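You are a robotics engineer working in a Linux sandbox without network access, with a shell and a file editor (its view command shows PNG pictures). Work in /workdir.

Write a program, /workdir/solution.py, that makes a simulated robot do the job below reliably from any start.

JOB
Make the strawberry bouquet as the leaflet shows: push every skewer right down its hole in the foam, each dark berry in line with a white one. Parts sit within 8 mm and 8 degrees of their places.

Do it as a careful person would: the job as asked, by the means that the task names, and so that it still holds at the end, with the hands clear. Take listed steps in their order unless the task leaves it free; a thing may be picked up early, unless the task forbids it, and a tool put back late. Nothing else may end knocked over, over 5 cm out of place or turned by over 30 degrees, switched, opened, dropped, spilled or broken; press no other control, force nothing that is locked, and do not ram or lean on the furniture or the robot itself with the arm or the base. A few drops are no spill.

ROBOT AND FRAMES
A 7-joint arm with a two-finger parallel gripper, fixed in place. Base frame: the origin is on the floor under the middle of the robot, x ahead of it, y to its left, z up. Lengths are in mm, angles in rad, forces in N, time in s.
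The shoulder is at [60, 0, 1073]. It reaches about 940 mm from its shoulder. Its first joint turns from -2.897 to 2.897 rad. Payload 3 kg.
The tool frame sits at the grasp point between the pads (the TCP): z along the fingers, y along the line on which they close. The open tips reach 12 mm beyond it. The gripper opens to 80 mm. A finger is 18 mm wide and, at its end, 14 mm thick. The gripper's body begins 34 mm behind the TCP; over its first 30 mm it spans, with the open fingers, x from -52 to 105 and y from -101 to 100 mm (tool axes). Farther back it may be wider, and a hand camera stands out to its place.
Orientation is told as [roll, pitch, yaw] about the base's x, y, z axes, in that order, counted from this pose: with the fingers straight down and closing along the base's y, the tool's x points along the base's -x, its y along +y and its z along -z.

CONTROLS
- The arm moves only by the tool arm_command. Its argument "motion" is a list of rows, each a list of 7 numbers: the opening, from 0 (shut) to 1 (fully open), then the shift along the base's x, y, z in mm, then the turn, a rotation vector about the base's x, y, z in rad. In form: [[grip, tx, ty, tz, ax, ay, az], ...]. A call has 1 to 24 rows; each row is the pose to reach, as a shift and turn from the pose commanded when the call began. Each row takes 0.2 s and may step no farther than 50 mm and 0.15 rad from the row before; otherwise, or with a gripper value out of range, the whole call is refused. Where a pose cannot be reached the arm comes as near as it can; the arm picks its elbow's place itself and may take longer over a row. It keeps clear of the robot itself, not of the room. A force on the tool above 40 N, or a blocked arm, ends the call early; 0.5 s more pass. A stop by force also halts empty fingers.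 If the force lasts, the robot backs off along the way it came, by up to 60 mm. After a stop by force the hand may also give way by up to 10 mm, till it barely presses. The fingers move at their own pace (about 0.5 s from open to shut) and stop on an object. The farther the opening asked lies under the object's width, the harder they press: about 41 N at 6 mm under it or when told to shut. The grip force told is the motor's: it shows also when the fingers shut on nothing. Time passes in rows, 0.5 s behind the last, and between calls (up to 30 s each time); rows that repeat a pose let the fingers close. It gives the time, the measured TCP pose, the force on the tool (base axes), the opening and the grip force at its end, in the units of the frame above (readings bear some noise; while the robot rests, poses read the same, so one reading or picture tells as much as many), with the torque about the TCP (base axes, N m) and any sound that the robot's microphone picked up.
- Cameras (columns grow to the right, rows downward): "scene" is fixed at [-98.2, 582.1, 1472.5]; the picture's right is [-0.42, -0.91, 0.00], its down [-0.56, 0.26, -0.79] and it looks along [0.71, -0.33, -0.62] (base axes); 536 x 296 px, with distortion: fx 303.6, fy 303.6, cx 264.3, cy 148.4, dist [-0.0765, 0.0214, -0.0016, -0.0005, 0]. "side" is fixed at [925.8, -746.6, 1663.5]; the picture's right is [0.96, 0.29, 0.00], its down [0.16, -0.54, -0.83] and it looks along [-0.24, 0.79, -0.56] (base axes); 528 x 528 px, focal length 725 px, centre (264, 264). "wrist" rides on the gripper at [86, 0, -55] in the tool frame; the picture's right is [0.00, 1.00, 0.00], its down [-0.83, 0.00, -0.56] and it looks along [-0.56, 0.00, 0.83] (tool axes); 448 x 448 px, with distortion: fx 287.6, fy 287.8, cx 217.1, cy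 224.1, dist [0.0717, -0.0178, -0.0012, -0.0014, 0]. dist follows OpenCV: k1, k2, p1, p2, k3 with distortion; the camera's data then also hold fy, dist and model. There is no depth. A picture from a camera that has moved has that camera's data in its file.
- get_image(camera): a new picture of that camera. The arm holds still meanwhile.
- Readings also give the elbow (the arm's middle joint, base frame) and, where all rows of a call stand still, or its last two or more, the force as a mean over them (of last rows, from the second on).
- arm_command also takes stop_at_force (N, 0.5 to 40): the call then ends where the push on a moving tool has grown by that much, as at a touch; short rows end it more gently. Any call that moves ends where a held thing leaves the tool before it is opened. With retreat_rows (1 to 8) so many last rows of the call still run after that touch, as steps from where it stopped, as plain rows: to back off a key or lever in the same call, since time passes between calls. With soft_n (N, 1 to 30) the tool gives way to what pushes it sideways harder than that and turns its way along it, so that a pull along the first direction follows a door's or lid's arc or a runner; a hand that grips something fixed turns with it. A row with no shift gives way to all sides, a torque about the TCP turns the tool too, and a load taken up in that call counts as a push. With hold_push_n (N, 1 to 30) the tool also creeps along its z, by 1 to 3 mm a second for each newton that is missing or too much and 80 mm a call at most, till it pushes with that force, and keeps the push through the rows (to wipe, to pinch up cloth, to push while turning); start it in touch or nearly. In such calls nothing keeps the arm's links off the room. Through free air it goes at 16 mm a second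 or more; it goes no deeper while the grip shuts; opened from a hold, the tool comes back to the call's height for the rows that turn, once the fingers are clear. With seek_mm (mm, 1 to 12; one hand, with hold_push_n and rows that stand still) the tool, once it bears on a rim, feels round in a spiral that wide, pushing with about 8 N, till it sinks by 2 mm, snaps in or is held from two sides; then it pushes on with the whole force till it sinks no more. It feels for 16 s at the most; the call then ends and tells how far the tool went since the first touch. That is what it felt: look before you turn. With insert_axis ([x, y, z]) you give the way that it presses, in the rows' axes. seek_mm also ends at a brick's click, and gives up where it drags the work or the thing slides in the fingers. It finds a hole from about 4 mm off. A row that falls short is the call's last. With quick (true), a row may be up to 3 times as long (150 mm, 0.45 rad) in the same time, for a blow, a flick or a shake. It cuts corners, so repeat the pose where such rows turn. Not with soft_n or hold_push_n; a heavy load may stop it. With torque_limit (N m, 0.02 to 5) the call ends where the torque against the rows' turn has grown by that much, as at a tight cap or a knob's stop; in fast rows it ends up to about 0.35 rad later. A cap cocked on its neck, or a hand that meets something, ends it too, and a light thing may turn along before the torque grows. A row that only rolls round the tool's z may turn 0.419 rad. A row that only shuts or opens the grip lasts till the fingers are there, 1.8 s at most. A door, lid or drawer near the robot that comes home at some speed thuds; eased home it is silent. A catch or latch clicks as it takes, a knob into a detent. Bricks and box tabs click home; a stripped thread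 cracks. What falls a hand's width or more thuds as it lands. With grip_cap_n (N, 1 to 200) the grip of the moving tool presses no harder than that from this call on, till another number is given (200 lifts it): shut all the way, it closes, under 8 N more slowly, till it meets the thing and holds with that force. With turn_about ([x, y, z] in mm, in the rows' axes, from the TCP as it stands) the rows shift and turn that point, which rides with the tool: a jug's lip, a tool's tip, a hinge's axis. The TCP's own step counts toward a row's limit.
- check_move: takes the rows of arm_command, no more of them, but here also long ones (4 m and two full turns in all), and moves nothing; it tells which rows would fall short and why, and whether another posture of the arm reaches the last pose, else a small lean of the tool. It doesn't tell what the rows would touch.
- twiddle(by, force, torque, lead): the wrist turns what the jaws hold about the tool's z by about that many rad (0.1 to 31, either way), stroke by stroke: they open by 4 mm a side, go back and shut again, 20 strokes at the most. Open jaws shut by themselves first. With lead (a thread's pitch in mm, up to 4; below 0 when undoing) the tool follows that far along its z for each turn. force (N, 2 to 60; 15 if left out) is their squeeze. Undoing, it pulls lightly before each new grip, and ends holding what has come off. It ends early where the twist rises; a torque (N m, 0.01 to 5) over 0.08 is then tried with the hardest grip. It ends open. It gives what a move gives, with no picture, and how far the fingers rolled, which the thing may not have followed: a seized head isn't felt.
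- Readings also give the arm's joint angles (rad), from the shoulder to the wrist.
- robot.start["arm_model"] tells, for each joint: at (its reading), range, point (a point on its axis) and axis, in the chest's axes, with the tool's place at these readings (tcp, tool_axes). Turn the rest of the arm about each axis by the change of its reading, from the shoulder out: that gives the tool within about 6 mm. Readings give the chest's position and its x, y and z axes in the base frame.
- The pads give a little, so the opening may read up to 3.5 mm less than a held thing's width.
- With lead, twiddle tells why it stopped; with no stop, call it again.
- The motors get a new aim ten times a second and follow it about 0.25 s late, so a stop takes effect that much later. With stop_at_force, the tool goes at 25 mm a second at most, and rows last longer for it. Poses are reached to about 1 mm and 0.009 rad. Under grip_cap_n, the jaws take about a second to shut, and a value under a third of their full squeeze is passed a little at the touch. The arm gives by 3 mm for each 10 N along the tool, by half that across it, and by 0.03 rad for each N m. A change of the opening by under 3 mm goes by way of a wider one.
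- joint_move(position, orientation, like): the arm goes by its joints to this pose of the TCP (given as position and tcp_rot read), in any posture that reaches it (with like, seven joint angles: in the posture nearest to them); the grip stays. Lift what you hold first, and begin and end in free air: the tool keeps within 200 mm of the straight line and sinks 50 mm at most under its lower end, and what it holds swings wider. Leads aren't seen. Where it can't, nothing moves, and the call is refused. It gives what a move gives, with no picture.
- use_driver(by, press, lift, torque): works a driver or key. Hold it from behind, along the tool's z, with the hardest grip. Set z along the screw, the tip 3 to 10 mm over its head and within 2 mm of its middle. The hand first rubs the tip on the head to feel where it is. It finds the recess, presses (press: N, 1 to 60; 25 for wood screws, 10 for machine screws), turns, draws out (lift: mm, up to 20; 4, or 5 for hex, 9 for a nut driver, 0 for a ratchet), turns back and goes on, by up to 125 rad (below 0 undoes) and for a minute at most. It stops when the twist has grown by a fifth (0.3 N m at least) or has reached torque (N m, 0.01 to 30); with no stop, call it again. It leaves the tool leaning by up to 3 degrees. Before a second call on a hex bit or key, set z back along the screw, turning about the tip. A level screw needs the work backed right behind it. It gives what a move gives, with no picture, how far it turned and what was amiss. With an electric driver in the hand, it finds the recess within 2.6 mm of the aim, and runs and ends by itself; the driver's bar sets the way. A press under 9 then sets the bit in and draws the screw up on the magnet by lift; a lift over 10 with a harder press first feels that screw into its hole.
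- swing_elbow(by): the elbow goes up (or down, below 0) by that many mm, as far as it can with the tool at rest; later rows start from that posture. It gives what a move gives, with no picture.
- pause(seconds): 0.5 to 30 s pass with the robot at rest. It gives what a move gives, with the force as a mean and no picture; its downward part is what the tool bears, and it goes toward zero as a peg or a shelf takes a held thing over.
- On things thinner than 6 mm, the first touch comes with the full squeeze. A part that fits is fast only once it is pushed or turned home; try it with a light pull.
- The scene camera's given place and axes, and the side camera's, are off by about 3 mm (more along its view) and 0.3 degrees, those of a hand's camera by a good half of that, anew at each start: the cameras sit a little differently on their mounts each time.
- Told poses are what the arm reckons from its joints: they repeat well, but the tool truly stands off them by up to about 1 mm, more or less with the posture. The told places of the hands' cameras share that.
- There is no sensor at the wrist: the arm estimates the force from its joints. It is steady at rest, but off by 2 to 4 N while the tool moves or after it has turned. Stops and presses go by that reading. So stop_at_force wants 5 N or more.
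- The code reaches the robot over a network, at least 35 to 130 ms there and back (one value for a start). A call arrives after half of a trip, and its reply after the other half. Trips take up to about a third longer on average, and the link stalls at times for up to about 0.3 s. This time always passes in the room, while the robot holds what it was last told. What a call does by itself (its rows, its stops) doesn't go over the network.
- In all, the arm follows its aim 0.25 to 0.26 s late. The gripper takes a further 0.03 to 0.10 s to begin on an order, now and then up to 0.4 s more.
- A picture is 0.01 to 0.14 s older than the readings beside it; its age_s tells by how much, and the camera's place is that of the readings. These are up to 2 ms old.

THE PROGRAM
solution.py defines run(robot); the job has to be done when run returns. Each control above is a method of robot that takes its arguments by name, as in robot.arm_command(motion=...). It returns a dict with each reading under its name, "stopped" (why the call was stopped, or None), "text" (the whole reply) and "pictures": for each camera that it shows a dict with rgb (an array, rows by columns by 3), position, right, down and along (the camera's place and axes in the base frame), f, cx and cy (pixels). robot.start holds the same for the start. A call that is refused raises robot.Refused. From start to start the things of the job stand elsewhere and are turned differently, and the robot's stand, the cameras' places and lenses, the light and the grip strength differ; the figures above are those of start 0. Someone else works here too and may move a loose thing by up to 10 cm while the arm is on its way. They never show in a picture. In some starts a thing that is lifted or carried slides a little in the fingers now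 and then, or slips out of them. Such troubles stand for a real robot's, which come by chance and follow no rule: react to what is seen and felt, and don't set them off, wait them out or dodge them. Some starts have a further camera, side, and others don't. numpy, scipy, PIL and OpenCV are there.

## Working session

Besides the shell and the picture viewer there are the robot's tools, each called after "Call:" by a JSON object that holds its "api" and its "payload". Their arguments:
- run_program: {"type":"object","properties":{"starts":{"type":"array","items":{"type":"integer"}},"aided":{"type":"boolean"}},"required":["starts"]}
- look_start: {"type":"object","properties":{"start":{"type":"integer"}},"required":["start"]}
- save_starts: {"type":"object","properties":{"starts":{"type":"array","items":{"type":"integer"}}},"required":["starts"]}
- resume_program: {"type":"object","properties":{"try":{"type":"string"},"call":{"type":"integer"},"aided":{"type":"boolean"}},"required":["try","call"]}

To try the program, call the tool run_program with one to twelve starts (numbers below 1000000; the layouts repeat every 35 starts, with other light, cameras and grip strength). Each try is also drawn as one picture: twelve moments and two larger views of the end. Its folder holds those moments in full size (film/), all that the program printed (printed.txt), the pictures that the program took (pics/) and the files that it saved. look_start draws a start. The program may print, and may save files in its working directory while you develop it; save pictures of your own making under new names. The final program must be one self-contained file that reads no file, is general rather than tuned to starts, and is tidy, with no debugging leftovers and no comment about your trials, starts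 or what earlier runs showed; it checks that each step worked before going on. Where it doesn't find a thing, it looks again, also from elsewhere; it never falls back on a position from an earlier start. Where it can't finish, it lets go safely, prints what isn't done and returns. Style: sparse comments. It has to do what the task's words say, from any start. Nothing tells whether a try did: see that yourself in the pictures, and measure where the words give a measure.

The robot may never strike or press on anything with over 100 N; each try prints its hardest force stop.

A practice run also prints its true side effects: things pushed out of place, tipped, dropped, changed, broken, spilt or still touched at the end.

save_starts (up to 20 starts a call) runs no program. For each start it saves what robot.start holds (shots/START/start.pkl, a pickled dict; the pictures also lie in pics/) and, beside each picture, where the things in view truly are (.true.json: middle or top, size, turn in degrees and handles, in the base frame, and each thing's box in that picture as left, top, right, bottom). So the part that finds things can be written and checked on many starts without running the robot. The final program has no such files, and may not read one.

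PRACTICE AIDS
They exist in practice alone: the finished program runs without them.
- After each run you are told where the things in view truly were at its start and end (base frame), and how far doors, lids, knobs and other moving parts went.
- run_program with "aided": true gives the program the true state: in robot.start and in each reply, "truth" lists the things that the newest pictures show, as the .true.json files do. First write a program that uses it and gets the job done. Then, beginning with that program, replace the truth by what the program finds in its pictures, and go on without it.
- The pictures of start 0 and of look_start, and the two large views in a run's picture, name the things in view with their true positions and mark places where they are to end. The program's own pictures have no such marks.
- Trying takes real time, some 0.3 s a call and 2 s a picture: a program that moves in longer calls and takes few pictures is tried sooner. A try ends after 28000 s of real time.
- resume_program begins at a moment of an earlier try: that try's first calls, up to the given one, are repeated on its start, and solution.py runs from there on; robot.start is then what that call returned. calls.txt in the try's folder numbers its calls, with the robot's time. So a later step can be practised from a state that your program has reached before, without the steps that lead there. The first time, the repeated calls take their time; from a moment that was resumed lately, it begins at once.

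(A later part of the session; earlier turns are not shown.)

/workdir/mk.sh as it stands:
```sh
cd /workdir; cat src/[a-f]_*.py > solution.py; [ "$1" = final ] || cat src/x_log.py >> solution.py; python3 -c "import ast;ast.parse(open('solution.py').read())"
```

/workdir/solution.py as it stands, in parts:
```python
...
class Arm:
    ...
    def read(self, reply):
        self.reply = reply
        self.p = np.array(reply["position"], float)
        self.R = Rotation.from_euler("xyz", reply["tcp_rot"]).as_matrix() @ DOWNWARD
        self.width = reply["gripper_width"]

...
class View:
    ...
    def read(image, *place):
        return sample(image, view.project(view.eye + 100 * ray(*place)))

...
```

Call:
{"api": "run_program", "payload": {"starts": [1,6,12,19,23,30], "aided": true}}

```text
start 1: the program ran to its end; ended at 194 s after 118 calls; force stops 0; side effects: none; picture: runs/027_start1/film.png
truly, at the start (base frame, mm): weighted tin planter pot middle [637.0, 301.0, 799.0], turned -32.0 degrees; heart pick middle [769.0, 42.0, 857.0], turned -50.0 degrees; pearl berry pop middle [424.0, 495.0, 837.0], turned -52.0 degrees; pearl berry pop middle [517.0, 377.0, 837.0], turned -52.0 degrees; pearl berry pop middle [727.0, 154.0, 837.0], turned -50.0 degrees; pearl berry pop middle [824.0, 40.0, 837.0], turned -50.0 degrees; pink berry pop middle [361.0, 446.0, 819.0], turned -52.0 degrees; dark berry pop middle [714.0, 46.0, 819.0], turned -50.0 degrees; pink berry pop middle [407.0, 387.0, 819.0], turned -52.0 degrees; dark berry pop middle [666.0, 103.0, 819.0], turned -50.0 degrees; pink berry pop middle [454.0, 328.0, 819.0], turned -52.0 degrees; dark berry pop middle [470.0, 436.0, 819.0], turned -52.0 degrees; pink berry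 pop middle [763.0, -12.0, 819.0], turned -50.0 degrees; dark berry pop middle [776.0, 97.0, 819.0], turned -50.0 degrees
truly, at the end (base frame, mm): weighted tin planter pot middle [637.0, 301.0, 799.0], turned -32.0 degrees; heart pick middle [639.0, 303.0, 933.0], turned -31.0 degrees; pearl berry pop middle [424.0, 495.0, 837.0], turned -52.0 degrees; pearl berry pop middle [517.0, 377.0, 837.0], turned -52.0 degrees; pearl berry pop middle [727.0, 154.0, 837.0], turned -50.0 degrees; pearl berry pop middle [824.0, 40.0, 837.0], turned -50.0 degrees; pink berry pop middle [361.0, 446.0, 819.0], turned -52.0 degrees; dark berry pop middle [714.0, 46.0, 819.0], turned -50.0 degrees; pink berry pop middle [407.0, 387.0, 819.0], turned -52.0 degrees; dark berry pop middle [666.0, 103.0, 819.0], turned -50.0 degrees; pink berry pop middle [454.0, 328.0, 819.0], turned -52.0 degrees; dark berry pop middle [470.0, 436.0, 819.0], turned -52.0 degrees; pink berry pop middle [763.0, -12.0, 819.0], turned -50.0 degrees; dark berry pop middle [776.0, 97.0, 819.0], turned -50.0 degrees
truly, parts that move: pink treat box lid flap turns from 90 (shut) to 0 (open) degrees: 0 at the start, 0 to 0 on the way, 0 at the end
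stock 13 [0]
Setback: staged turn 30 True.
stock 13 [30]
staged slide 8: Setback: the heart skewer slid in the fingers.
stock 13 [30]
placed heart
turn 0.699379995161179

start 6: the program ran to its end; ended at 170 s after 103 calls; force stops 0; side effects: none; picture: runs/027_start6/film.png
truly, at the start (base frame, mm): weighted tin planter pot middle [635.0, 284.0, 799.0], turned -82.0 degrees; heart pick middle [817.0, 17.0, 857.0], turned -71.0 degrees; pearl berry pop middle [381.0, 475.0, 837.0], turned -32.0 degrees; pearl berry pop middle [508.0, 397.0, 837.0], turned -32.0 degrees; pearl berry pop middle [819.0, 136.0, 837.0], turned -71.0 degrees; pearl berry pop middle [867.0, -6.0, 837.0], turned -71.0 degrees; pink berry pop middle [339.0, 408.0, 819.0], turned -32.0 degrees; dark berry pop middle [767.0, 40.0, 819.0], turned -71.0 degrees; pink berry pop middle [402.0, 368.0, 819.0], turned -32.0 degrees; dark berry pop middle [743.0, 111.0, 819.0], turned -71.0 degrees; pink berry pop middle [466.0, 329.0, 819.0], turned -32.0 degrees; dark berry pop middle [444.0, 436.0, 819.0], turned -32.0 degrees; pink berry pop middle [791.0, -31.0, 819.0], turned -71.0 degrees; dark berry pop middle [843.0, 65.0, 819.0], turned -71.0 degrees; drying stand middle [424.0, 403.0, 753.0], turned -32.0 degrees
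truly, at the end (base frame, mm): weighted tin planter pot middle [635.0, 284.0, 799.0], turned -82.0 degrees; heart pick middle [637.0, 284.0, 933.0], turned -77.0 degrees; pearl berry pop middle [381.0, 475.0, 837.0], turned -32.0 degrees; pearl berry pop middle [508.0, 397.0, 837.0], turned -32.0 degrees; pearl berry pop middle [819.0, 136.0, 837.0], turned -71.0 degrees; pearl berry pop middle [867.0, -6.0, 837.0], turned -71.0 degrees; pink berry pop middle [339.0, 408.0, 819.0], turned -32.0 degrees; dark berry pop middle [767.0, 40.0, 819.0], turned -71.0 degrees; pink berry pop middle [402.0, 368.0, 819.0], turned -32.0 degrees; dark berry pop middle [743.0, 111.0, 819.0], turned -71.0 degrees; pink berry pop middle [466.0, 329.0, 819.0], turned -32.0 degrees; dark berry pop middle [444.0, 436.0, 819.0], turned -32.0 degrees; pink berry pop middle [791.0, -31.0, 819.0], turned -71.0 degrees; dark berry pop middle [843.0, 65.0, 819.0], turned -71.0 degrees
truly, parts that move: pink treat box lid flap turns from 90 (shut) to 0 (open) degrees: 0 at the start, 0 to 0 on the way, 0 at the end
stock 13 [0]
Setback: staged turn 80 True.
stock 13 [80]
staged slide 12: Setback: the heart skewer slid in the fingers.
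stock 13 [80]
placed heart
turn 4.884758096051033

start 12: the program ran to its end; ended at 198 s after 115 calls; force stops 0; side effects: none; picture: runs/027_start12/film.png
truly, at the start (base frame, mm): weighted tin planter pot middle [631.0, 272.0, 799.0], turned -14.0 degrees; heart pick middle [757.0, 4.0, 857.0], turned -42.0 degrees; pearl berry pop middle [412.0, 483.0, 837.0], turned -63.0 degrees; pearl berry pop middle [479.0, 349.0, 837.0], turned -63.0 degrees; pearl berry pop middle [699.0, 109.0, 837.0], turned -42.0 degrees; pearl berry pop middle [811.0, 9.0, 837.0], turned -42.0 degrees; pink berry pop middle [341.0, 447.0, 819.0], turned -63.0 degrees; dark berry pop middle [702.0, 0.0, 819.0], turned -42.0 degrees; pink berry pop middle [374.0, 380.0, 819.0], turned -63.0 degrees; dark berry pop middle [646.0, 50.0, 819.0], turned -42.0 degrees; pink berry pop middle [408.0, 313.0, 819.0], turned -63.0 degrees; dark berry pop middle [446.0, 416.0, 819.0], turned -63.0 degrees; pink berry pop middle [757.0, -50.0, 819.0], turned -42.0 degrees; dark berry pop middle [755.0, 59.0, 819.0], turned -42.0 degrees; drying stand middle [728.0, 30.0, 753.0], turned -42.0 degrees
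truly, at the end (base frame, mm): weighted tin planter pot middle [631.0, 272.0, 799.0], turned -14.0 degrees; heart pick middle [629.0, 271.0, 933.0], turned -14.0 degrees; pearl berry pop middle [412.0, 483.0, 837.0], turned -63.0 degrees; pearl berry pop middle [479.0, 349.0, 837.0], turned -63.0 degrees; pearl berry pop middle [699.0, 109.0, 837.0], turned -42.0 degrees; pearl berry pop middle [811.0, 9.0, 837.0], turned -42.0 degrees; pink berry pop middle [341.0, 447.0, 819.0], turned -63.0 degrees; dark berry pop middle [702.0, 0.0, 819.0], turned -42.0 degrees; pink berry pop middle [374.0, 380.0, 819.0], turned -63.0 degrees; dark berry pop middle [646.0, 50.0, 819.0], turned -42.0 degrees; pink berry pop middle [408.0, 313.0, 819.0], turned -63.0 degrees; dark berry pop middle [446.0, 416.0, 819.0], turned -63.0 degrees; pink berry pop middle [757.0, -50.0, 819.0], turned -42.0 degrees; dark berry pop middle [755.0, 59.0, 819.0], turned -42.0 degrees
truly, parts that move: pink treat box lid flap turns from 90 (shut) to 0 (open) degrees: 0 at the start, 0 to 0 on the way, 0 at the end
stock 13 [0]
Setback: staged turn 30 True.
stock 13 [30]
staged slide 8: Setback: the heart skewer slid in the fingers.
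stock 13 [30]
placed heart
turn 0.08328640997885299

start 19: the program ran to its end; ended at 181 s after 108 calls; force stops 0; side effects: none; picture: runs/027_start19/film.png
truly, at the start (base frame, mm): weighted tin planter pot middle [613.0, 290.0, 799.0], turned -37.0 degrees; heart pick middle [715.0, 11.0, 857.0], turned -53.0 degrees; pearl berry pop middle [448.0, 579.0, 837.0], turned -75.0 degrees; pearl berry pop middle [487.0, 434.0, 837.0], turned -75.0 degrees; pearl berry pop middle [680.0, 125.0, 837.0], turned -53.0 degrees; pearl berry pop middle [769.0, 5.0, 837.0], turned -53.0 degrees; pink berry pop middle [371.0, 557.0, 819.0], turned -75.0 degrees; dark berry pop middle [660.0, 17.0, 819.0], turned -53.0 degrees; pink berry pop middle [391.0, 485.0, 819.0], turned -75.0 degrees; dark berry pop middle [616.0, 78.0, 819.0], turned -53.0 degrees; pink berry pop middle [411.0, 413.0, 819.0], turned -75.0 degrees; dark berry pop middle [468.0, 506.0, 819.0], turned -75.0 degrees; pink berry pop middle [705.0, -43.0, 819.0], turned -53.0 degrees; dark berry pop middle [724.0, 65.0, 819.0], turned -53.0 degrees
truly, at the end (base frame, mm): weighted tin planter pot middle [613.0, 290.0, 799.0], turned -37.0 degrees; heart pick middle [611.0, 290.0, 933.0], turned -36.0 degrees; pearl berry pop middle [448.0, 579.0, 837.0], turned -75.0 degrees; pearl berry pop middle [487.0, 434.0, 837.0], turned -75.0 degrees; pearl berry pop middle [680.0, 125.0, 837.0], turned -53.0 degrees; pearl berry pop middle [769.0, 5.0, 837.0], turned -53.0 degrees; pink berry pop middle [371.0, 557.0, 819.0], turned -75.0 degrees; dark berry pop middle [660.0, 17.0, 819.0], turned -53.0 degrees; pink berry pop middle [391.0, 485.0, 819.0], turned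 -75.0 degrees; dark berry pop middle [616.0, 78.0, 819.0], turned -53.0 degrees; pink berry pop middle [411.0, 413.0, 819.0], turned -75.0 degrees; dark berry pop middle [468.0, 506.0, 819.0], turned -75.0 degrees; pink berry pop middle [705.0, -43.0, 819.0], turned -53.0 degrees; dark berry pop middle [724.0, 65.0, 819.0], turned -53.0 degrees
truly, parts that move: pink treat box lid flap turns from 90 (shut) to 0 (open) degrees: 0 at the start, 0 to 0 on the way, 0 at the end
stock 13 [0]
Setback: staged turn -60 True.
stock 13 [-60]
staged slide 12: Setback: the heart skewer left the fingers.
stock 13 [-60]
placed heart
turn 0.4212840897827714

start 23: the program ran to its end; ended at 192 s after 113 calls; force stops 0; side effects: none; picture: runs/027_start23/film.png
truly, at the start (base frame, mm): weighted tin planter pot middle [631.0, 350.0, 799.0], turned -66.0 degrees; heart pick middle [775.0, 53.0, 857.0], turned -55.0 degrees; pearl berry pop middle [331.0, 519.0, 837.0], turned -34.0 degrees; pearl berry pop middle [456.0, 435.0, 837.0], turned -34.0 degrees; pearl berry pop middle [743.0, 168.0, 837.0], turned -55.0 degrees; pearl berry pop middle [829.0, 45.0, 837.0], turned -55.0 degrees; pink berry pop middle [287.0, 453.0, 819.0], turned -34.0 degrees; dark berry pop middle [721.0, 61.0, 819.0], turned -55.0 degrees; pink berry pop middle [349.0, 411.0, 819.0], turned -34.0 degrees; dark berry pop middle [678.0, 123.0, 819.0], turned -55.0 degrees; pink berry pop middle [411.0, 369.0, 819.0], turned -34.0 degrees; dark berry pop middle [394.0, 477.0, 819.0], turned -34.0 degrees; pink berry pop middle [763.0, 0.0, 819.0], turned -55.0 degrees; dark berry pop middle [786.0, 107.0, 819.0], turned -55.0 degrees; drying stand middle [372.0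, 445.0, 753.0], turned -34.0 degrees
truly, at the end (base frame, mm): weighted tin planter pot middle [631.0, 350.0, 799.0], turned -66.0 degrees; heart pick middle [629.0, 349.0, 933.0], turned -66.0 degrees; pearl berry pop middle [331.0, 519.0, 837.0], turned -34.0 degrees; pearl berry pop middle [456.0, 435.0, 837.0], turned -34.0 degrees; pearl berry pop middle [743.0, 168.0, 837.0], turned -55.0 degrees; pearl berry pop middle [829.0, 45.0, 837.0], turned -55.0 degrees; pink berry pop middle [287.0, 453.0, 819.0], turned -34.0 degrees; dark berry pop middle [721.0, 61.0, 819.0], turned -55.0 degrees; pink berry pop middle [349.0, 411.0, 819.0], turned -34.0 degrees; dark berry pop middle [678.0, 123.0, 819.0], turned -55.0 degrees; pink berry pop middle [411.0, 369.0, 819.0], turned -34.0 degrees; dark berry pop middle [394.0, 477.0, 819.0], turned -34.0 degrees; pink berry pop middle [763.0, 0.0, 819.0], turned -55.0 degrees; dark berry pop middle [786.0, 107.0, 819.0], turned -55.0 degrees
truly, parts that move: pink treat box lid flap turns from 90 (shut) to 0 (open) degrees: 0 at the start, 0 to 0 on the way, 0 at the end
stock 13 [0]
Setback: staged turn -60 True.
stock 13 [-60]
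staged slide 12: Setback: the arm fell short (stopped in row 4: the held thing left the tool; the commanded pose is now the measured one).
stock 13 [-60]
placed heart
turn 0.049117299878182426

start 30: the program ran to its end; ended at 226 s after 135 calls; force stops 0; side effects: none; picture: runs/027_start30/film.png
truly, at the start (base frame, mm): weighted tin planter pot middle [634.0, 268.0, 799.0], turned -81.0 degrees; heart pick middle [762.0, -7.0, 857.0], turned -51.0 degrees; pearl berry pop middle [427.0, 568.0, 837.0], turned -27.0 degrees; pearl berry pop middle [561.0, 501.0, 837.0], turned -27.0 degrees; pearl berry pop middle [721.0, 106.0, 837.0], turned -51.0 degrees; pearl berry pop middle [817.0, -10.0, 837.0], turned -50.0 degrees; pink berry pop middle [391.0, 497.0, 819.0], turned -27.0 degrees; dark berry pop middle [707.0, -3.0, 819.0], turned -50.0 degrees; pink berry pop middle [458.0, 463.0, 819.0], turned -27.0 degrees; dark berry pop middle [660.0, 55.0, 819.0], turned -50.0 degrees; pink berry pop middle [525.0, 429.0, 819.0], turned -27.0 degrees; dark berry pop middle [494.0, 535.0, 819.0], turned -27.0 degrees; pink berry pop middle [755.0, -61.0, 819.0], turned -51.0 degrees; dark berry pop middle [769.0, 48.0, 819.0], turned -50.0 degrees
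truly, at the end (base frame, mm): weighted tin planter pot middle [634.0, 268.0, 799.0], turned -81.0 degrees; heart pick middle [634.0, 271.0, 933.0], turned -82.0 degrees; pearl berry pop middle [427.0, 568.0, 837.0], turned -27.0 degrees; pearl berry pop middle [561.0, 501.0, 837.0], turned -27.0 degrees; pearl berry pop middle [721.0, 106.0, 837.0], turned -51.0 degrees; pearl berry pop middle [817.0, -10.0, 837.0], turned -50.0 degrees; pink berry pop middle [391.0, 497.0, 819.0], turned -27.0 degrees; dark berry pop middle [707.0, -3.0, 819.0], turned -50.0 degrees; pink berry pop middle [458.0, 463.0, 819.0], turned -27.0 degrees; dark berry pop middle [660.0, 55.0, 819.0], turned -50.0 degrees; pink berry pop middle [525.0, 429.0, 819.0], turned -27.0 degrees; dark berry pop middle [494.0, 535.0, 819.0], turned -27.0 degrees; pink berry pop middle [755.0, -61.0, 819.0], turned -51.0 degrees; dark berry pop middle [769.0, 48.0, 819.0], turned -50.0 degrees
truly, parts that move: light switch rocker turns from -7 (shut) to 7 (open) degrees: 7 at the start, 7 to 7 on the way, 7 at the end; pink treat box lid flap turns from 90 (shut) to 0 (open) degrees: 0 at the start, 0 to 0 on the way, 0 at the end
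stock 13 [0]
Setback: staged turn -25 True.
stock 13 [-30]
staged slide 8: Setback: the heart skewer slid in the fingers.
stock 13 [-40]
Setback: the arm fell short (stopped in row 5: the held thing left the tool; the commanded pose is now the measured one).
stock 13 [10]
placed heart
turn -0.9657962505282297
```

```bash
cd /workdir && sh mk.sh final && cmp solution.py final_v4.py && wc -l solution.py && (python3 -m pyflakes solution.py 2>&1 | head); awk 'length>120' solution.py | wc -l; grep -n -i -E "truth|open\(|pickle|start [0-9]|trial|earlier|debug" solution.py; python3 - <<'EOF'
import ast,re
src=open('/workdir/solution.py').read()
t=ast.parse(src)
names=[n.name for n in ast.walk(t) if isinstance(n,(ast.FunctionDef,ast.ClassDef))]
for n in t.body:
    if isinstance(n,ast.Assign):
        for x in ast.walk(n.targets[0]):
            if isinstance(x,ast.Name): names.append(x.id)
    if isinstance(n,(ast.Import,ast.ImportFrom)):
        names+= [a.asname or a.name for a in n.names]
print([n for n in names if len(re.findall(r'\b'+n+r'\b',src))<2])
EOF
grep -n "#" solution.py; grep -n "print(" solution.py
```

```text
1478 solution.py
python3.13: No module named pyflakes
0
[]
15:# Sizes of the parts, in mm.
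28:# Kind, radius, bearing and outward tilt of each hole in the foam.
34:# The arm: link lengths, the shortest and longest shoulder-to-wrist span and the last joint's usable range.
132:    centre: np.ndarray  # middle of the foam's top
158:    centre: np.ndarray  # middle of the top face
160:    stock: dict = field(default_factory=dict)  # the kind of skewer in each slot
161:    turns: dict = field(default_factory=dict)  # its turn there
793:    # The stick is the unbroken tan ridge that runs out from behind the head and its leaves.
825:    # At its end the colour changes sharply to that of the ground.
876:PATIENCE = 5  # setbacks in a row before giving up
877:SEARCHES = 3  # vain searches for a skewer before going on without it
878:# Ways to look at a thing: the tool's lean away from the robot and to the left, and its roll.
999:        self.held = None  # the skewer in the fingers, in the tool's frame
1000:        self.grip_record = None  # a view and the opening when its head's place there was last known
1001:        self.origin = None  # the stand and slot that it came from
1002:        self.searches = Counter()  # for each kind, how often one was sought in vain
1003:        self.doubt = Counter()  # for each slot, how much speaks against a skewer in it
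1005:    # Moving and looking
1051:    # Finding the pot, the stands and the skewers
1073:        # The heart faces the robot across the line of the stands.
1156:    # One skewer
1375:    # The whole bouquet
1369:            print(f"Setback: {setback}.")
1467:            print(f"Setback: {setback}.")
1474:        print(f"Not done: {', '.join(missing)} not in the foam.")
1476:        print("Not done: the last check fails.")
1478:        print("The bouquet is finished.")
```

```bash
cd /workdir && ls runs | sed 's/.*_start//' | sort -n | uniq | tr '\n' ' '; python3 -c "
for s in (1737,6420,18344,33071,64019,88213,142860,251137,366402,481516,602214,871203): print(s,s%35,end=' | ')"
```

```text
0 1 2 3 4 5 6 7 8 9 10 11 12 13 14 15 16 17 18 19 20 21 22 23 24 25 26 27 28 29 30 31 32 33 34 35 43 47 49 53 108 220 361 472 583 694 805 3521 10501 27217 43192 56024 101504 115525 175005 213526 272201 308027 349972 388913 420009 469030 525013 577531 630050 696532 735016 794533 840019 910034 980020 1737 22 | 6420 15 | 18344 4 | 33071 31 | 64019 4 | 88213 13 | 142860 25 | 251137 12 | 366402 22 | 481516 21 | 602214 4 | 871203 18 | 
```

```bash
cd /workdir && python3 -c "
import random
random.seed(20261223)
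L=list(range(35)); random.shuffle(L)
S=[l+35*random.randrange(30,28000) for l in L]
print(S[:12]);print(S[12:24]);print(S[24:])"
```

```text
[354293, 592219, 26175, 112158, 740572, 856236, 565611, 88368, 718894, 538368, 4189, 36657]
[527428, 244746, 661444, 412805, 741792, 482811, 917795, 339649, 858017, 719881, 293415, 120632]
[846300, 72431, 25663, 679405, 842992, 348185, 100978, 603959, 877736, 658249, 137932]
```

Call:
{"api": "run_program", "payload": {"starts": [354293,592219,26175,112158,740572,856236,565611,88368,718894,538368,4189,36657]}}

```text
start 354293: the program ran to its end; ended at 519 s after 338 calls; force stops 0; side effects: none; picture: runs/028_start354293/film.png
truly, at the start (base frame, mm): weighted tin planter pot middle [631.0, 350.0, 799.0], turned -66.0 degrees; heart pick middle [775.0, 53.0, 857.0], turned -55.0 degrees; pearl berry pop middle [331.0, 519.0, 837.0], turned -34.0 degrees; pearl berry pop middle [456.0, 435.0, 837.0], turned -34.0 degrees; pearl berry pop middle [743.0, 168.0, 837.0], turned -55.0 degrees; pearl berry pop middle [829.0, 45.0, 837.0], turned -55.0 degrees; pink berry pop middle [287.0, 453.0, 819.0], turned -34.0 degrees; dark berry pop middle [721.0, 61.0, 819.0], turned -55.0 degrees; pink berry pop middle [349.0, 411.0, 819.0], turned -34.0 degrees; dark berry pop middle [678.0, 123.0, 819.0], turned -55.0 degrees; pink berry pop middle [411.0, 369.0, 819.0], turned -34.0 degrees; dark berry pop middle [394.0, 477.0, 819.0], turned -34.0 degrees; pink berry pop middle [763.0, 0.0, 819.0], turned -55.0 degrees; dark berry pop middle [786.0, 107.0, 819.0], turned -55.0 degrees
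truly, at the end (base frame, mm): weighted tin planter pot middle [631.0, 350.0, 799.0], turned -66.0 degrees; heart pick middle [633.0, 351.0, 933.0], turned -66.0 degrees; pearl berry pop middle [593.0, 365.0, 909.0], turned 52.0 degrees; pearl berry pop middle [616.0, 311.0, 909.0], turned -17.0 degrees; pearl berry pop middle [647.0, 388.0, 909.0], turned -55.0 degrees; pearl berry pop middle [670.0, 335.0, 909.0], turned -64.0 degrees; pink berry pop middle [571.0, 323.0, 886.0], turned -137.0 degrees; dark berry pop middle [608.0, 288.0, 886.0], turned -51.0 degrees; pink berry pop middle [658.0, 289.0, 886.0], turned -17.0 degrees; dark berry pop middle [571.0, 374.0, 887.0], turned 39.0 degrees; pink berry pop middle [605.0, 410.0, 886.0], turned -34.0 degrees; dark berry pop middle [656.0, 411.0, 886.0], turned -118.0 degrees; pink berry pop middle [692.0, 375.0, 886.0], turned -62.0 degrees; dark berry pop middle [693.0, 326.0, 886.0], turned -100.0 degrees
truly, parts that move: pink treat box lid flap turns from 90 (shut) to 0 (open) degrees: 0 at the start, 0 to 0 on the way, 0 at the end; light switch rocker turns from -7 (shut) to 7 (open) degrees: 7 at the start, 7 to 7 on the way, 7 at the end
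The bouquet is finished.

start 592219: the program ran to its end; ended at 475 s after 328 calls; force stops 0; side effects: none; picture: runs/028_start592219/film.png
truly, at the start (base frame, mm): weighted tin planter pot middle [613.0, 290.0, 799.0], turned -37.0 degrees; heart pick middle [715.0, 11.0, 857.0], turned -53.0 degrees; pearl berry pop middle [448.0, 579.0, 837.0], turned -75.0 degrees; pearl berry pop middle [487.0, 434.0, 837.0], turned -75.0 degrees; pearl berry pop middle [680.0, 125.0, 837.0], turned -53.0 degrees; pearl berry pop middle [769.0, 5.0, 837.0], turned -53.0 degrees; pink berry pop middle [371.0, 557.0, 819.0], turned -75.0 degrees; dark berry pop middle [660.0, 17.0, 819.0], turned -53.0 degrees; pink berry pop middle [391.0, 485.0, 819.0], turned -75.0 degrees; dark berry pop middle [616.0, 78.0, 819.0], turned -53.0 degrees; pink berry pop middle [411.0, 413.0, 819.0], turned -75.0 degrees; dark berry pop middle [468.0, 506.0, 819.0], turned -75.0 degrees; pink berry pop middle [705.0, -43.0, 819.0], turned -53.0 degrees; dark berry pop middle [724.0, 65.0, 819.0], turned -53.0 degrees; drying stand middle [430.0, 496.0, 753.0], turned -75.0 degrees
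truly, at the end (base frame, mm): weighted tin planter pot middle [613.0, 290.0, 799.0], turned -37.0 degrees; heart pick middle [613.0, 293.0, 933.0], turned -37.0 degrees; pearl berry pop middle [654.0, 296.0, 909.0], turned -116.0 degrees; pearl berry pop middle [619.0, 250.0, 909.0], turned -106.0 degrees; pearl berry pop middle [608.0, 331.0, 909.0], turned -54.0 degrees; pearl berry pop middle [573.0, 284.0, 909.0], turned -28.0 degrees; pink berry pop middle [653.0, 343.0, 886.0], turned -170.0 degrees; dark berry pop middle [624.0, 226.0, 886.0], turned -1.0 degrees; pink berry pop middle [666.0, 251.0, 886.0], turned -15.0 degrees; dark berry pop middle [549.0, 281.0, 886.0], turned 119.0 degrees; pink berry pop middle [561.0, 330.0, 886.0], turned -37.0 degrees; dark berry pop middle [678.0, 300.0, 886.0], turned -146.0 degrees; pink berry pop middle [575.0, 238.0, 886.0], turned -46.0 degrees; dark berry pop middle [604.0, 355.0, 886.0], turned 7.0 degrees
truly, parts that move: pink treat box lid flap turns from 90 (shut) to 0 (open) degrees: 0 at the start, 0 to 0 on the way, 0 at the end
The bouquet is finished.

start 26175: the program ran to its end; ended at 475 s after 326 calls; force stops 0; side effects: none; picture: runs/028_start26175/film.png
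truly, at the start (base frame, mm): weighted tin planter pot middle [634.0, 268.0, 799.0], turned -81.0 degrees; heart pick middle [762.0, -7.0, 857.0], turned -51.0 degrees; pearl berry pop middle [427.0, 568.0, 837.0], turned -27.0 degrees; pearl berry pop middle [561.0, 501.0, 837.0], turned -27.0 degrees; pearl berry pop middle [721.0, 106.0, 837.0], turned -51.0 degrees; pearl berry pop middle [817.0, -10.0, 837.0], turned -50.0 degrees; pink berry pop middle [391.0, 497.0, 819.0], turned -27.0 degrees; dark berry pop middle [707.0, -3.0, 819.0], turned -50.0 degrees; pink berry pop middle [458.0, 463.0, 819.0], turned -27.0 degrees; dark berry pop middle [660.0, 55.0, 819.0], turned -50.0 degrees; pink berry pop middle [525.0, 429.0, 819.0], turned -27.0 degrees; dark berry pop middle [494.0, 535.0, 819.0], turned -27.0 degrees; pink berry pop middle [755.0, -61.0, 819.0], turned -51.0 degrees; dark berry pop middle [769.0, 48.0, 819.0], turned -50.0 degrees; drying stand middle [476.0, 500.0, 753.0], turned -27.0 degrees
truly, at the end (base frame, mm): weighted tin planter pot middle [634.0, 268.0, 799.0], turned -81.0 degrees; heart pick middle [632.0, 266.0, 933.0], turned -81.0 degrees; pearl berry pop middle [600.0, 292.0, 909.0], turned -11.0 degrees; pearl berry pop middle [610.0, 235.0, 909.0], turned -30.0 degrees; pearl berry pop middle [667.0, 244.0, 909.0], turned -83.0 degrees; pearl berry pop middle [658.0, 301.0, 909.0], turned -49.0 degrees; pink berry pop middle [698.0, 279.0, 886.0], turned 42.0 degrees; dark berry pop middle [596.0, 215.0, 886.0], turned -56.0 degrees; pink berry pop middle [569.0, 258.0, 886.0], turned -118.0 degrees; dark berry pop middle [580.0, 306.0, 886.0], turned 46.0 degrees; pink berry pop middle [644.0, 203.0, 886.0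], turned -28.0 degrees; dark berry pop middle [672.0, 321.0, 886.0], turned -39.0 degrees; pink berry pop middle [623.0, 333.0, 886.0], turned -48.0 degrees; dark berry pop middle [687.0, 230.0, 886.0], turned -124.0 degrees
truly, parts that move: pink treat box lid flap turns from 90 (shut) to 0 (open) degrees: 0 at the start, 0 to 0 on the way, 0 at the end; light switch rocker turns from -7 (shut) to 7 (open) degrees: 7 at the start, 7 to 7 on the way, 7 at the end
The bouquet is finished.

start 112158: the program ran to its end; ended at 543 s after 355 calls; force stops 0; side effects: none; picture: runs/028_start112158/film.png
truly, at the start (base frame, mm): weighted tin planter pot middle [676.0, 316.0, 799.0], turned -42.0 degrees; heart pick middle [851.0, 95.0, 857.0], turned -68.0 degrees; pearl berry pop middle [393.0, 533.0, 837.0], turned -9.0 degrees; pearl berry pop middle [541.0, 509.0, 837.0], turned -9.0 degrees; pearl berry pop middle [846.0, 215.0, 837.0], turned -68.0 degrees; pearl berry pop middle [902.0, 75.0, 837.0], turned -68.0 degrees; pink berry pop middle [380.0, 454.0, 819.0], turned -9.0 degrees; dark berry pop middle [800.0, 115.0, 819.0], turned -68.0 degrees; pink berry pop middle [455.0, 442.0, 819.0], turned -9.0 degrees; dark berry pop middle [772.0, 185.0, 819.0], turned -68.0 degrees; pink berry pop middle [529.0, 431.0, 819.0], turned -9.0 degrees; dark berry pop middle [467.0, 521.0, 819.0], turned -9.0 degrees; pink berry pop middle [828.0, 46.0, 819.0], turned -68.0 degrees; dark berry pop middle [874.0, 145.0, 819.0], turned -68.0 degrees; drying stand middle [461.0, 483.0, 753.0], turned -9.0 degrees
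truly, at the end (base frame, mm): weighted tin planter pot middle [676.0, 316.0, 799.0], turned -42.0 degrees; heart pick middle [674.0, 316.0, 933.0], turned -42.0 degrees; pearl berry pop middle [635.0, 314.0, 909.0], turned -42.0 degrees; pearl berry pop middle [675.0, 358.0, 909.0], turned -15.0 degrees; pearl berry pop middle [717.0, 319.0, 909.0], turned -72.0 degrees; pearl berry pop middle [678.0, 275.0, 909.0], turned -42.0 degrees; pink berry pop middle [628.0, 360.0, 886.0], turned 18.0 degrees; dark berry pop middle [742.0, 320.0, 886.0], turned -95.0 degrees; pink berry pop middle [633.0, 267.0, 886.0], turned -69.0 degrees; dark berry pop middle [611.0, 313.0, 886.0], turned 114.0 degrees; pink berry pop middle [725.0, 273.0, 886.0], turned 48.0 degrees; dark berry pop middle [673.0, 382.0, 886.0], turned -26.0 degrees; pink berry pop middle [720.0, 365.0, 886.0], turned -111.0 degrees; dark berry pop middle [680.0, 251.0, 886.0], turned -8.0 degrees
truly, parts that move: pink treat box lid flap turns from 90 (shut) to 0 (open) degrees: 0 at the start, 0 to 0 on the way, 0 at the end
Setback: the white skewer left the fingers.
The bouquet is finished.

start 740572: the program ran to its end; ended at 496 s after 339 calls; force stops 0; side effects: none; picture: runs/028_start740572/film.png
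truly, at the start (base frame, mm): weighted tin planter pot middle [677.0, 299.0, 799.0], turned -15.0 degrees; heart pick middle [757.0, 9.0, 857.0], turned -45.0 degrees; pearl berry pop middle [446.0, 531.0, 837.0], turned -62.0 degrees; pearl berry pop middle [516.0, 398.0, 837.0], turned -62.0 degrees; pearl berry pop middle [706.0, 117.0, 837.0], turned -45.0 degrees; pearl berry pop middle [812.0, 11.0, 837.0], turned -45.0 degrees; pink berry pop middle [376.0, 494.0, 819.0], turned -62.0 degrees; dark berry pop middle [702.0, 8.0, 819.0], turned -45.0 degrees; pink berry pop middle [410.0, 427.0, 819.0], turned -62.0 degrees; dark berry pop middle [649.0, 61.0, 819.0], turned -45.0 degrees; pink berry pop middle [445.0, 361.0, 819.0], turned -62.0 degrees; dark berry pop middle [481.0, 465.0, 819.0], turned -62.0 degrees; pink berry pop middle [755.0, -45.0, 819.0], turned -45.0 degrees; dark berry pop middle [759.0, 64.0, 819.0], turned -45.0 degrees
truly, at the end (base frame, mm): weighted tin planter pot middle [678.0, 300.0, 799.0], turned -16.0 degrees; heart pick middle [679.0, 302.0, 933.0], turned -15.0 degrees; pearl berry pop middle [698.0, 264.0, 909.0], turned -86.0 degrees; pearl berry pop middle [642.0, 280.0, 909.0], turned -137.0 degrees; pearl berry pop middle [658.0, 336.0, 909.0], turned -24.0 degrees; pearl berry pop middle [713.0, 320.0, 909.0], turned -27.0 degrees; pink berry pop middle [614.0, 317.0, 886.0], turned -153.0 degrees; dark berry pop middle [735.0, 332.0, 886.0], turned -112.0 degrees; pink berry pop middle [660.0, 236.0, 886.0], turned -83.0 degrees; dark berry pop middle [710.0, 242.0, 886.0], turned -150.0 degrees; pink berry pop middle [695.0, 363.0, 886.0], turned -178.0 degrees; dark berry pop middle [646.0, 357.0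, 886.0], turned -17.0 degrees; pink berry pop middle [741.0, 282.0, 886.0], turned -126.0 degrees; dark berry pop middle [620.0, 268.0, 886.0], turned 114.0 degrees
truly, parts that move: pink treat box lid flap turns from 90 (shut) to 0 (open) degrees: 0 at the start, 0 to 0 on the way, 0 at the end
The bouquet is finished.

start 856236: the program ran to its end; ended at 565 s after 369 calls; force stops 0; side effects: none; picture: runs/028_start856236/film.png
truly, at the start (base frame, mm): weighted tin planter pot middle [603.0, 284.0, 799.0], turned -50.0 degrees; heart pick middle [760.0, 30.0, 857.0], turned -21.0 degrees; pearl berry pop middle [381.0, 476.0, 837.0], turned -49.0 degrees; pearl berry pop middle [479.0, 362.0, 837.0], turned -49.0 degrees; pearl berry pop middle [668.0, 107.0, 837.0], turned -21.0 degrees; pearl berry pop middle [809.0, 55.0, 837.0], turned -21.0 degrees; pink berry pop middle [321.0, 424.0, 819.0], turned -49.0 degrees; dark berry pop middle [710.0, 6.0, 819.0], turned -21.0 degrees; pink berry pop middle [369.0, 367.0, 819.0], turned -49.0 degrees; dark berry pop middle [640.0, 33.0, 819.0], turned -21.0 degrees; pink berry pop middle [418.0, 310.0, 819.0], turned -49.0 degrees; dark berry pop middle [430.0, 419.0, 819.0], turned -49.0 degrees; pink berry pop middle [780.0, -20.0, 819.0], turned -21.0 degrees; dark berry pop middle [738.0, 81.0, 819.0], turned -21.0 degrees; drying stand middle [724.0, 44.0, 753.0], turned -21.0 degrees
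truly, at the end (base frame, mm): weighted tin planter pot middle [603.0, 284.0, 799.0], turned -50.0 degrees; heart pick middle [604.0, 287.0, 933.0], turned -50.0 degrees; pearl berry pop middle [607.0, 325.0, 909.0], turned -77.0 degrees; pearl berry pop middle [599.0, 243.0, 909.0], turned -24.0 degrees; pearl berry pop middle [563.0, 288.0, 909.0], turned -21.0 degrees; pearl berry pop middle [644.0, 281.0, 909.0], turned -21.0 degrees; pink berry pop middle [553.0, 242.0, 886.0], turned -121.0 degrees; dark berry pop middle [538.0, 290.0, 886.0], turned 104.0 degrees; pink berry pop middle [646.0, 234.0, 886.0], turned -18.0 degrees; dark berry pop middle [669.0, 279.0, 886.0], turned -66.0 degrees; pink berry pop middle [653.0, 327.0, 886.0], turned 75.0 degrees; dark berry pop middle [609.0, 350.0, 886.0], turned -49.0 degrees; pink berry pop middle [561.0, 335.0, 886.0], turned 90.0 degrees; dark berry pop middle [597.0, 219.0, 886.0], turned 25.0 degrees
truly, parts that move: pink treat box lid flap turns from 90 (shut) to 0 (open) degrees: 0 at the start, 0 to 0 on the way, 0 at the end
Setback: the dark skewer slid in the fingers.
The bouquet is finished.

start 565611: the program ran to its end; ended at 527 s after 336 calls; force stops 0; side effects: none; picture: runs/028_start565611/film.png
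truly, at the start (base frame, mm): weighted tin planter pot middle [621.0, 353.0, 799.0], turned -68.0 degrees; heart pick middle [838.0, 88.0, 857.0], turned -57.0 degrees; pearl berry pop middle [367.0, 560.0, 837.0], turned -22.0 degrees; pearl berry pop middle [506.0, 503.0, 837.0], turned -22.0 degrees; pearl berry pop middle [810.0, 204.0, 837.0], turned -57.0 degrees; pearl berry pop middle [892.0, 78.0, 837.0], turned -57.0 degrees; pink berry pop middle [337.0, 486.0, 819.0], turned -22.0 degrees; dark berry pop middle [784.0, 98.0, 819.0], turned -57.0 degrees; pink berry pop middle [406.0, 458.0, 819.0], turned -22.0 degrees; dark berry pop middle [743.0, 161.0, 819.0], turned -57.0 degrees; pink berry pop middle [476.0, 429.0, 819.0], turned -22.0 degrees; dark berry pop middle [436.0, 532.0, 819.0], turned -22.0 degrees; pink berry pop middle [824.0, 35.0, 819.0], turned -57.0 degrees; dark berry pop middle [851.0, 141.0, 819.0], turned -57.0 degrees; drying stand middle [422.0, 495.0, 753.0], turned -22.0 degrees
truly, at the end (base frame, mm): weighted tin planter pot middle [621.0, 353.0, 799.0], turned -68.0 degrees; heart pick middle [624.0, 354.0, 933.0], turned -68.0 degrees; pearl berry pop middle [659.0, 337.0, 909.0], turned -86.0 degrees; pearl berry pop middle [605.0, 315.0, 909.0], turned -8.0 degrees; pearl berry pop middle [638.0, 390.0, 909.0], turned -65.0 degrees; pearl berry pop middle [583.0, 368.0, 909.0], turned -90.0 degrees; pink berry pop middle [561.0, 328.0, 886.0], turned -136.0 degrees; dark berry pop middle [596.0, 292.0, 886.0], turned -52.0 degrees; pink berry pop middle [597.0, 414.0, 886.0], turned -13.0 degrees; dark berry pop middle [561.0, 379.0, 886.0], turned 59.0 degrees; pink berry pop middle [646.0, 292.0, 886.0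], turned 69.0 degrees; dark berry pop middle [682.0, 327.0, 886.0], turned -96.0 degrees; pink berry pop middle [682.0, 377.0, 886.0], turned -60.0 degrees; dark berry pop middle [647.0, 413.0, 886.0], turned -34.0 degrees
truly, parts that move: pink treat box lid flap turns from 90 (shut) to 0 (open) degrees: 0 at the start, 0 to 0 on the way, 0 at the end
The bouquet is finished.

start 88368: the program ran to its end; ended at 482 s after 327 calls; force stops 0; side effects: none; picture: runs/028_start88368/film.png
truly, at the start (base frame, mm): weighted tin planter pot middle [606.0, 301.0, 799.0], turned -75.0 degrees; heart pick middle [748.0, -3.0, 857.0], turned -78.0 degrees; pearl berry pop middle [410.0, 561.0, 837.0], turned -45.0 degrees; pearl berry pop middle [516.0, 455.0, 837.0], turned -45.0 degrees; pearl berry pop middle [764.0, 116.0, 837.0], turned -78.0 degrees; pearl berry pop middle [795.0, -31.0, 837.0], turned -78.0 degrees; pink berry pop middle [353.0, 505.0, 819.0], turned -45.0 degrees; dark berry pop middle [701.0, 26.0, 819.0], turned -78.0 degrees; pink berry pop middle [407.0, 452.0, 819.0], turned -45.0 degrees; dark berry pop middle [686.0, 99.0, 819.0], turned -78.0 degrees; pink berry pop middle [460.0, 399.0, 819.0], turned -45.0 degrees; dark berry pop middle [463.0, 508.0, 819.0], turned -45.0 degrees; pink berry pop middle [716.0, -48.0, 819.0], turned -78.0 degrees; dark berry pop middle [779.0, 42.0, 819.0], turned -78.0 degrees; drying stand middle [435.0, 480.0, 753.0], turned -45.0 degrees
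truly, at the end (base frame, mm): weighted tin planter pot middle [606.0, 302.0, 799.0], turned -75.0 degrees; heart pick middle [606.0, 304.0, 933.0], turned -74.0 degrees; pearl berry pop middle [571.0, 323.0, 909.0], turned -25.0 degrees; pearl berry pop middle [626.0, 337.0, 909.0], turned -89.0 degrees; pearl berry pop middle [585.0, 266.0, 909.0], turned -27.0 degrees; pearl berry pop middle [642.0, 282.0, 909.0], turned -86.0 degrees; pink berry pop middle [542.0, 285.0, 886.0], turned -143.0 degrees; dark berry pop middle [549.0, 334.0, 886.0], turned 35.0 degrees; pink berry pop middle [669.0, 318.0, 886.0], turned 60.0 degrees; dark berry pop middle [663.0, 269.0, 886.0], turned 174.0 degrees; pink berry pop middle [589.0, 365.0, 886.0], turned -42.0 degrees; dark berry pop middle [638.0, 359.0, 886.0], turned -60.0 degrees; pink berry pop middle [623.0, 238.0, 886.0], turned -48.0 degrees; dark berry pop middle [573.0, 245.0, 886.0], turned -49.0 degrees
truly, parts that move: pink treat box lid flap turns from 90 (shut) to 0 (open) degrees: 0 at the start, 0 to 0 on the way, 0 at the end
The bouquet is finished.

start 718894: the program ran to its end; ended at 518 s after 349 calls; force stops 0; side effects: none; picture: runs/028_start718894/film.png
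truly, at the start (base frame, mm): weighted tin planter pot middle [581.0, 298.0, 799.0], turned -68.0 degrees; heart pick middle [790.0, -2.0, 857.0], turned -34.0 degrees; pearl berry pop middle [433.0, 624.0, 837.0], turned -33.0 degrees; pearl berry pop middle [559.0, 543.0, 837.0], turned -33.0 degrees; pearl berry pop middle [720.0, 94.0, 837.0], turned -34.0 degrees; pearl berry pop middle [843.0, 10.0, 837.0], turned -34.0 degrees; pink berry pop middle [390.0, 557.0, 819.0], turned -33.0 degrees; dark berry pop middle [736.0, -14.0, 819.0], turned -34.0 degrees; pink berry pop middle [453.0, 516.0, 819.0], turned -33.0 degrees; dark berry pop middle [674.0, 29.0, 819.0], turned -34.0 degrees; pink berry pop middle [516.0, 476.0, 819.0], turned -33.0 degrees; dark berry pop middle [496.0, 584.0, 819.0], turned -33.0 degrees; pink berry pop middle [798.0, -56.0, 819.0], turned -34.0 degrees; dark berry pop middle [781.0, 52.0, 819.0], turned -34.0 degrees
truly, at the end (base frame, mm): weighted tin planter pot middle [581.0, 298.0, 799.0], turned -68.0 degrees; heart pick middle [584.0, 298.0, 933.0], turned -68.0 degrees; pearl berry pop middle [597.0, 336.0, 909.0], turned 20.0 degrees; pearl berry pop middle [618.0, 282.0, 909.0], turned -78.0 degrees; pearl berry pop middle [564.0, 261.0, 909.0], turned 15.0 degrees; pearl berry pop middle [543.0, 314.0, 909.0], turned -40.0 degrees; pink berry pop middle [642.0, 322.0, 886.0], turned 40.0 degrees; dark berry pop middle [521.0, 325.0, 886.0], turned 84.0 degrees; pink berry pop middle [605.0, 237.0, 886.0], turned -25.0 degrees; dark berry pop middle [607.0, 358.0, 886.0], turned 35.0 degrees; pink berry pop middle [557.0, 359.0, 886.0], turned -36.0 degrees; dark berry pop middle [555.0, 238.0, 886.0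], turned -43.0 degrees; pink berry pop middle [520.0, 274.0, 886.0], turned 4.0 degrees; dark berry pop middle [641.0, 272.0, 886.0], turned -115.0 degrees
truly, parts that move: light switch rocker turns from -7 (shut) to 7 (open) degrees: 7 at the start, 7 to 7 on the way, 7 at the end; pink treat box lid flap turns from 90 (shut) to 0 (open) degrees: 0 at the start, 0 to 0 on the way, 0 at the end
Setback: the white skewer left the fingers.
The bouquet is finished.

start 538368: the program ran to its end; ended at 514 s after 345 calls; force stops 0; side effects: none; picture: runs/028_start538368/film.png
truly, at the start (base frame, mm): weighted tin planter pot middle [630.0, 352.0, 799.0], turned -26.0 degrees; heart pick middle [833.0, 190.0, 857.0], turned -49.0 degrees; pearl berry pop middle [304.0, 513.0, 837.0], turned -19.0 degrees; pearl berry pop middle [446.0, 464.0, 837.0], turned -19.0 degrees; pearl berry pop middle [788.0, 301.0, 837.0], turned -49.0 degrees; pearl berry pop middle [887.0, 189.0, 837.0], turned -48.0 degrees; pink berry pop middle [279.0, 437.0, 819.0], turned -19.0 degrees; dark berry pop middle [778.0, 192.0, 819.0], turned -48.0 degrees; pink berry pop middle [350.0, 413.0, 819.0], turned -19.0 degrees; dark berry pop middle [728.0, 248.0, 819.0], turned -48.0 degrees; pink berry pop middle [421.0, 389.0, 819.0], turned -19.0 degrees; dark berry pop middle [375.0, 489.0, 819.0], turned -19.0 degrees; pink berry pop middle [827.0, 136.0, 819.0], turned -48.0 degrees; dark berry pop middle [837.0, 245.0, 819.0], turned -48.0 degrees; drying stand middle [363.0, 451.0, 753.0], turned -19.0 degrees
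truly, at the end (base frame, mm): weighted tin planter pot middle [630.0, 352.0, 799.0], turned -26.0 degrees; heart pick middle [630.0, 355.0, 933.0], turned -26.0 degrees; pearl berry pop middle [591.0, 339.0, 909.0], turned -127.0 degrees; pearl berry pop middle [617.0, 391.0, 909.0], turned -25.0 degrees; pearl berry pop middle [669.0, 365.0, 909.0], turned -77.0 degrees; pearl berry pop middle [644.0, 314.0, 909.0], turned -16.0 degrees; pink berry pop middle [689.0, 323.0, 886.0], turned -5.0 degrees; dark berry pop middle [568.0, 331.0, 886.0], turned 83.0 degrees; pink berry pop middle [571.0, 381.0, 886.0], turned -117.0 degrees; dark berry pop middle [692.0, 374.0, 886.0], turned 161.0 degrees; pink berry pop middle [602.0, 293.0, 886.0], turned -63.0 degrees; dark berry pop middle [609.0, 414.0, 886.0], turned -1.0 degrees; pink berry pop middle [660.0, 410.0, 886.0], turned -124.0 degrees; dark berry pop middle [652.0, 290.0, 886.0], turned 0.0 degrees
truly, parts that move: pink treat box lid flap turns from 90 (shut) to 0 (open) degrees: 0 at the start, 0 to 0 on the way, 0 at the end
Setback: the dark skewer slid in the fingers.
The bouquet is finished.

start 4189: the program ran to its end; ended at 490 s after 326 calls; force stops 0; side effects: none; picture: runs/028_start4189/film.png
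truly, at the start (base frame, mm): weighted tin planter pot middle [602.0, 312.0, 799.0], turned -24.0 degrees; heart pick middle [857.0, 153.0, 857.0], turned -45.0 degrees; pearl berry pop middle [324.0, 476.0, 837.0], turned -35.0 degrees; pearl berry pop middle [446.0, 390.0, 837.0], turned -35.0 degrees; pearl berry pop middle [806.0, 261.0, 837.0], turned -45.0 degrees; pearl berry pop middle [912.0, 155.0, 837.0], turned -45.0 degrees; pink berry pop middle [278.0, 411.0, 819.0], turned -35.0 degrees; dark berry pop middle [802.0, 152.0, 819.0], turned -45.0 degrees; pink berry pop middle [339.0, 368.0, 819.0], turned -35.0 degrees; dark berry pop middle [749.0, 205.0, 819.0], turned -45.0 degrees; pink berry pop middle [400.0, 325.0, 819.0], turned -35.0 degrees; dark berry pop middle [385.0, 433.0, 819.0], turned -35.0 degrees; pink berry pop middle [855.0, 98.0, 819.0], turned -45.0 degrees; dark berry pop middle [859.0, 208.0, 819.0], turned -45.0 degrees; drying stand middle [363.0, 401.0, 753.0], turned -35.0 degrees
truly, at the end (base frame, mm): weighted tin planter pot middle [602.0, 312.0, 799.0], turned -24.0 degrees; heart pick middle [601.0, 310.0, 933.0], turned -24.0 degrees; pearl berry pop middle [587.0, 351.0, 909.0], turned -64.0 degrees; pearl berry pop middle [563.0, 299.0, 909.0], turned -114.0 degrees; pearl berry pop middle [640.0, 327.0, 909.0], turned -36.0 degrees; pearl berry pop middle [617.0, 274.0, 909.0], turned -2.0 degrees; pink berry pop middle [628.0, 372.0, 886.0], turned -136.0 degrees; dark berry pop middle [663.0, 336.0, 886.0], turned -127.0 degrees; pink berry pop middle [662.0, 286.0, 886.0], turned 20.0 degrees; dark berry pop middle [625.0, 251.0, 886.0], turned -8.0 degrees; pink berry pop middle [542.0, 339.0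, 886.0], turned -133.0 degrees; dark berry pop middle [578.0, 374.0, 886.0], turned -8.0 degrees; pink berry pop middle [576.0, 252.0, 886.0], turned -42.0 degrees; dark berry pop middle [541.0, 289.0, 886.0], turned 114.0 degrees
truly, parts that move: pink treat box lid flap turns from 90 (shut) to 0 (open) degrees: 0 at the start, 0 to 0 on the way, 0 at the end
The bouquet is finished.

start 36657: the program ran to its end; ended at 504 s after 332 calls; force stops 0; side effects: none; picture: runs/028_start36657/film.png
truly, at the start (base frame, mm): weighted tin planter pot middle [631.0, 272.0, 799.0], turned -14.0 degrees; heart pick middle [757.0, 4.0, 857.0], turned -42.0 degrees; pearl berry pop middle [412.0, 483.0, 837.0], turned -63.0 degrees; pearl berry pop middle [479.0, 349.0, 837.0], turned -63.0 degrees; pearl berry pop middle [699.0, 109.0, 837.0], turned -42.0 degrees; pearl berry pop middle [811.0, 9.0, 837.0], turned -42.0 degrees; pink berry pop middle [341.0, 447.0, 819.0], turned -63.0 degrees; dark berry pop middle [702.0, 0.0, 819.0], turned -42.0 degrees; pink berry pop middle [374.0, 380.0, 819.0], turned -63.0 degrees; dark berry pop middle [646.0, 50.0, 819.0], turned -42.0 degrees; pink berry pop middle [408.0, 313.0, 819.0], turned -63.0 degrees; dark berry pop middle [446.0, 416.0, 819.0], turned -63.0 degrees; pink berry pop middle [757.0, -50.0, 819.0], turned -42.0 degrees; dark berry pop middle [755.0, 59.0, 819.0], turned -42.0 degrees; drying stand middle [410.0, 398.0, 753.0], turned -63.0 degrees
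truly, at the end (base frame, mm): weighted tin planter pot middle [631.0, 272.0, 799.0], turned -14.0 degrees; heart pick middle [629.0, 273.0, 933.0], turned -14.0 degrees; pearl berry pop middle [651.0, 236.0, 909.0], turned -85.0 degrees; pearl berry pop middle [610.0, 307.0, 909.0], turned -73.0 degrees; pearl berry pop middle [666.0, 293.0, 909.0], turned -36.0 degrees; pearl berry pop middle [596.0, 251.0, 909.0], turned -74.0 degrees; pink berry pop middle [695.0, 256.0, 886.0], turned 8.0 degrees; dark berry pop middle [687.0, 305.0, 886.0], turned -111.0 degrees; pink berry pop middle [615.0, 208.0, 886.0], turned -82.0 degrees; dark berry pop middle [598.0, 328.0, 886.0], turned 29.0 degrees; pink berry pop middle [646.0, 335.0, 886.0], turned -104.0 degrees; dark berry pop middle [664.0, 215.0, 886.0], turned 152.0 degrees; pink berry pop middle [567.0, 288.0, 886.0], turned -37.0 degrees; dark berry pop middle [574.0, 238.0, 886.0], turned 116.0 degrees
truly, parts that move: pink treat box lid flap turns from 90 (shut) to 0 (open) degrees: 0 at the start, 0 to 0 on the way, 0 at the end
The bouquet is finished.
```

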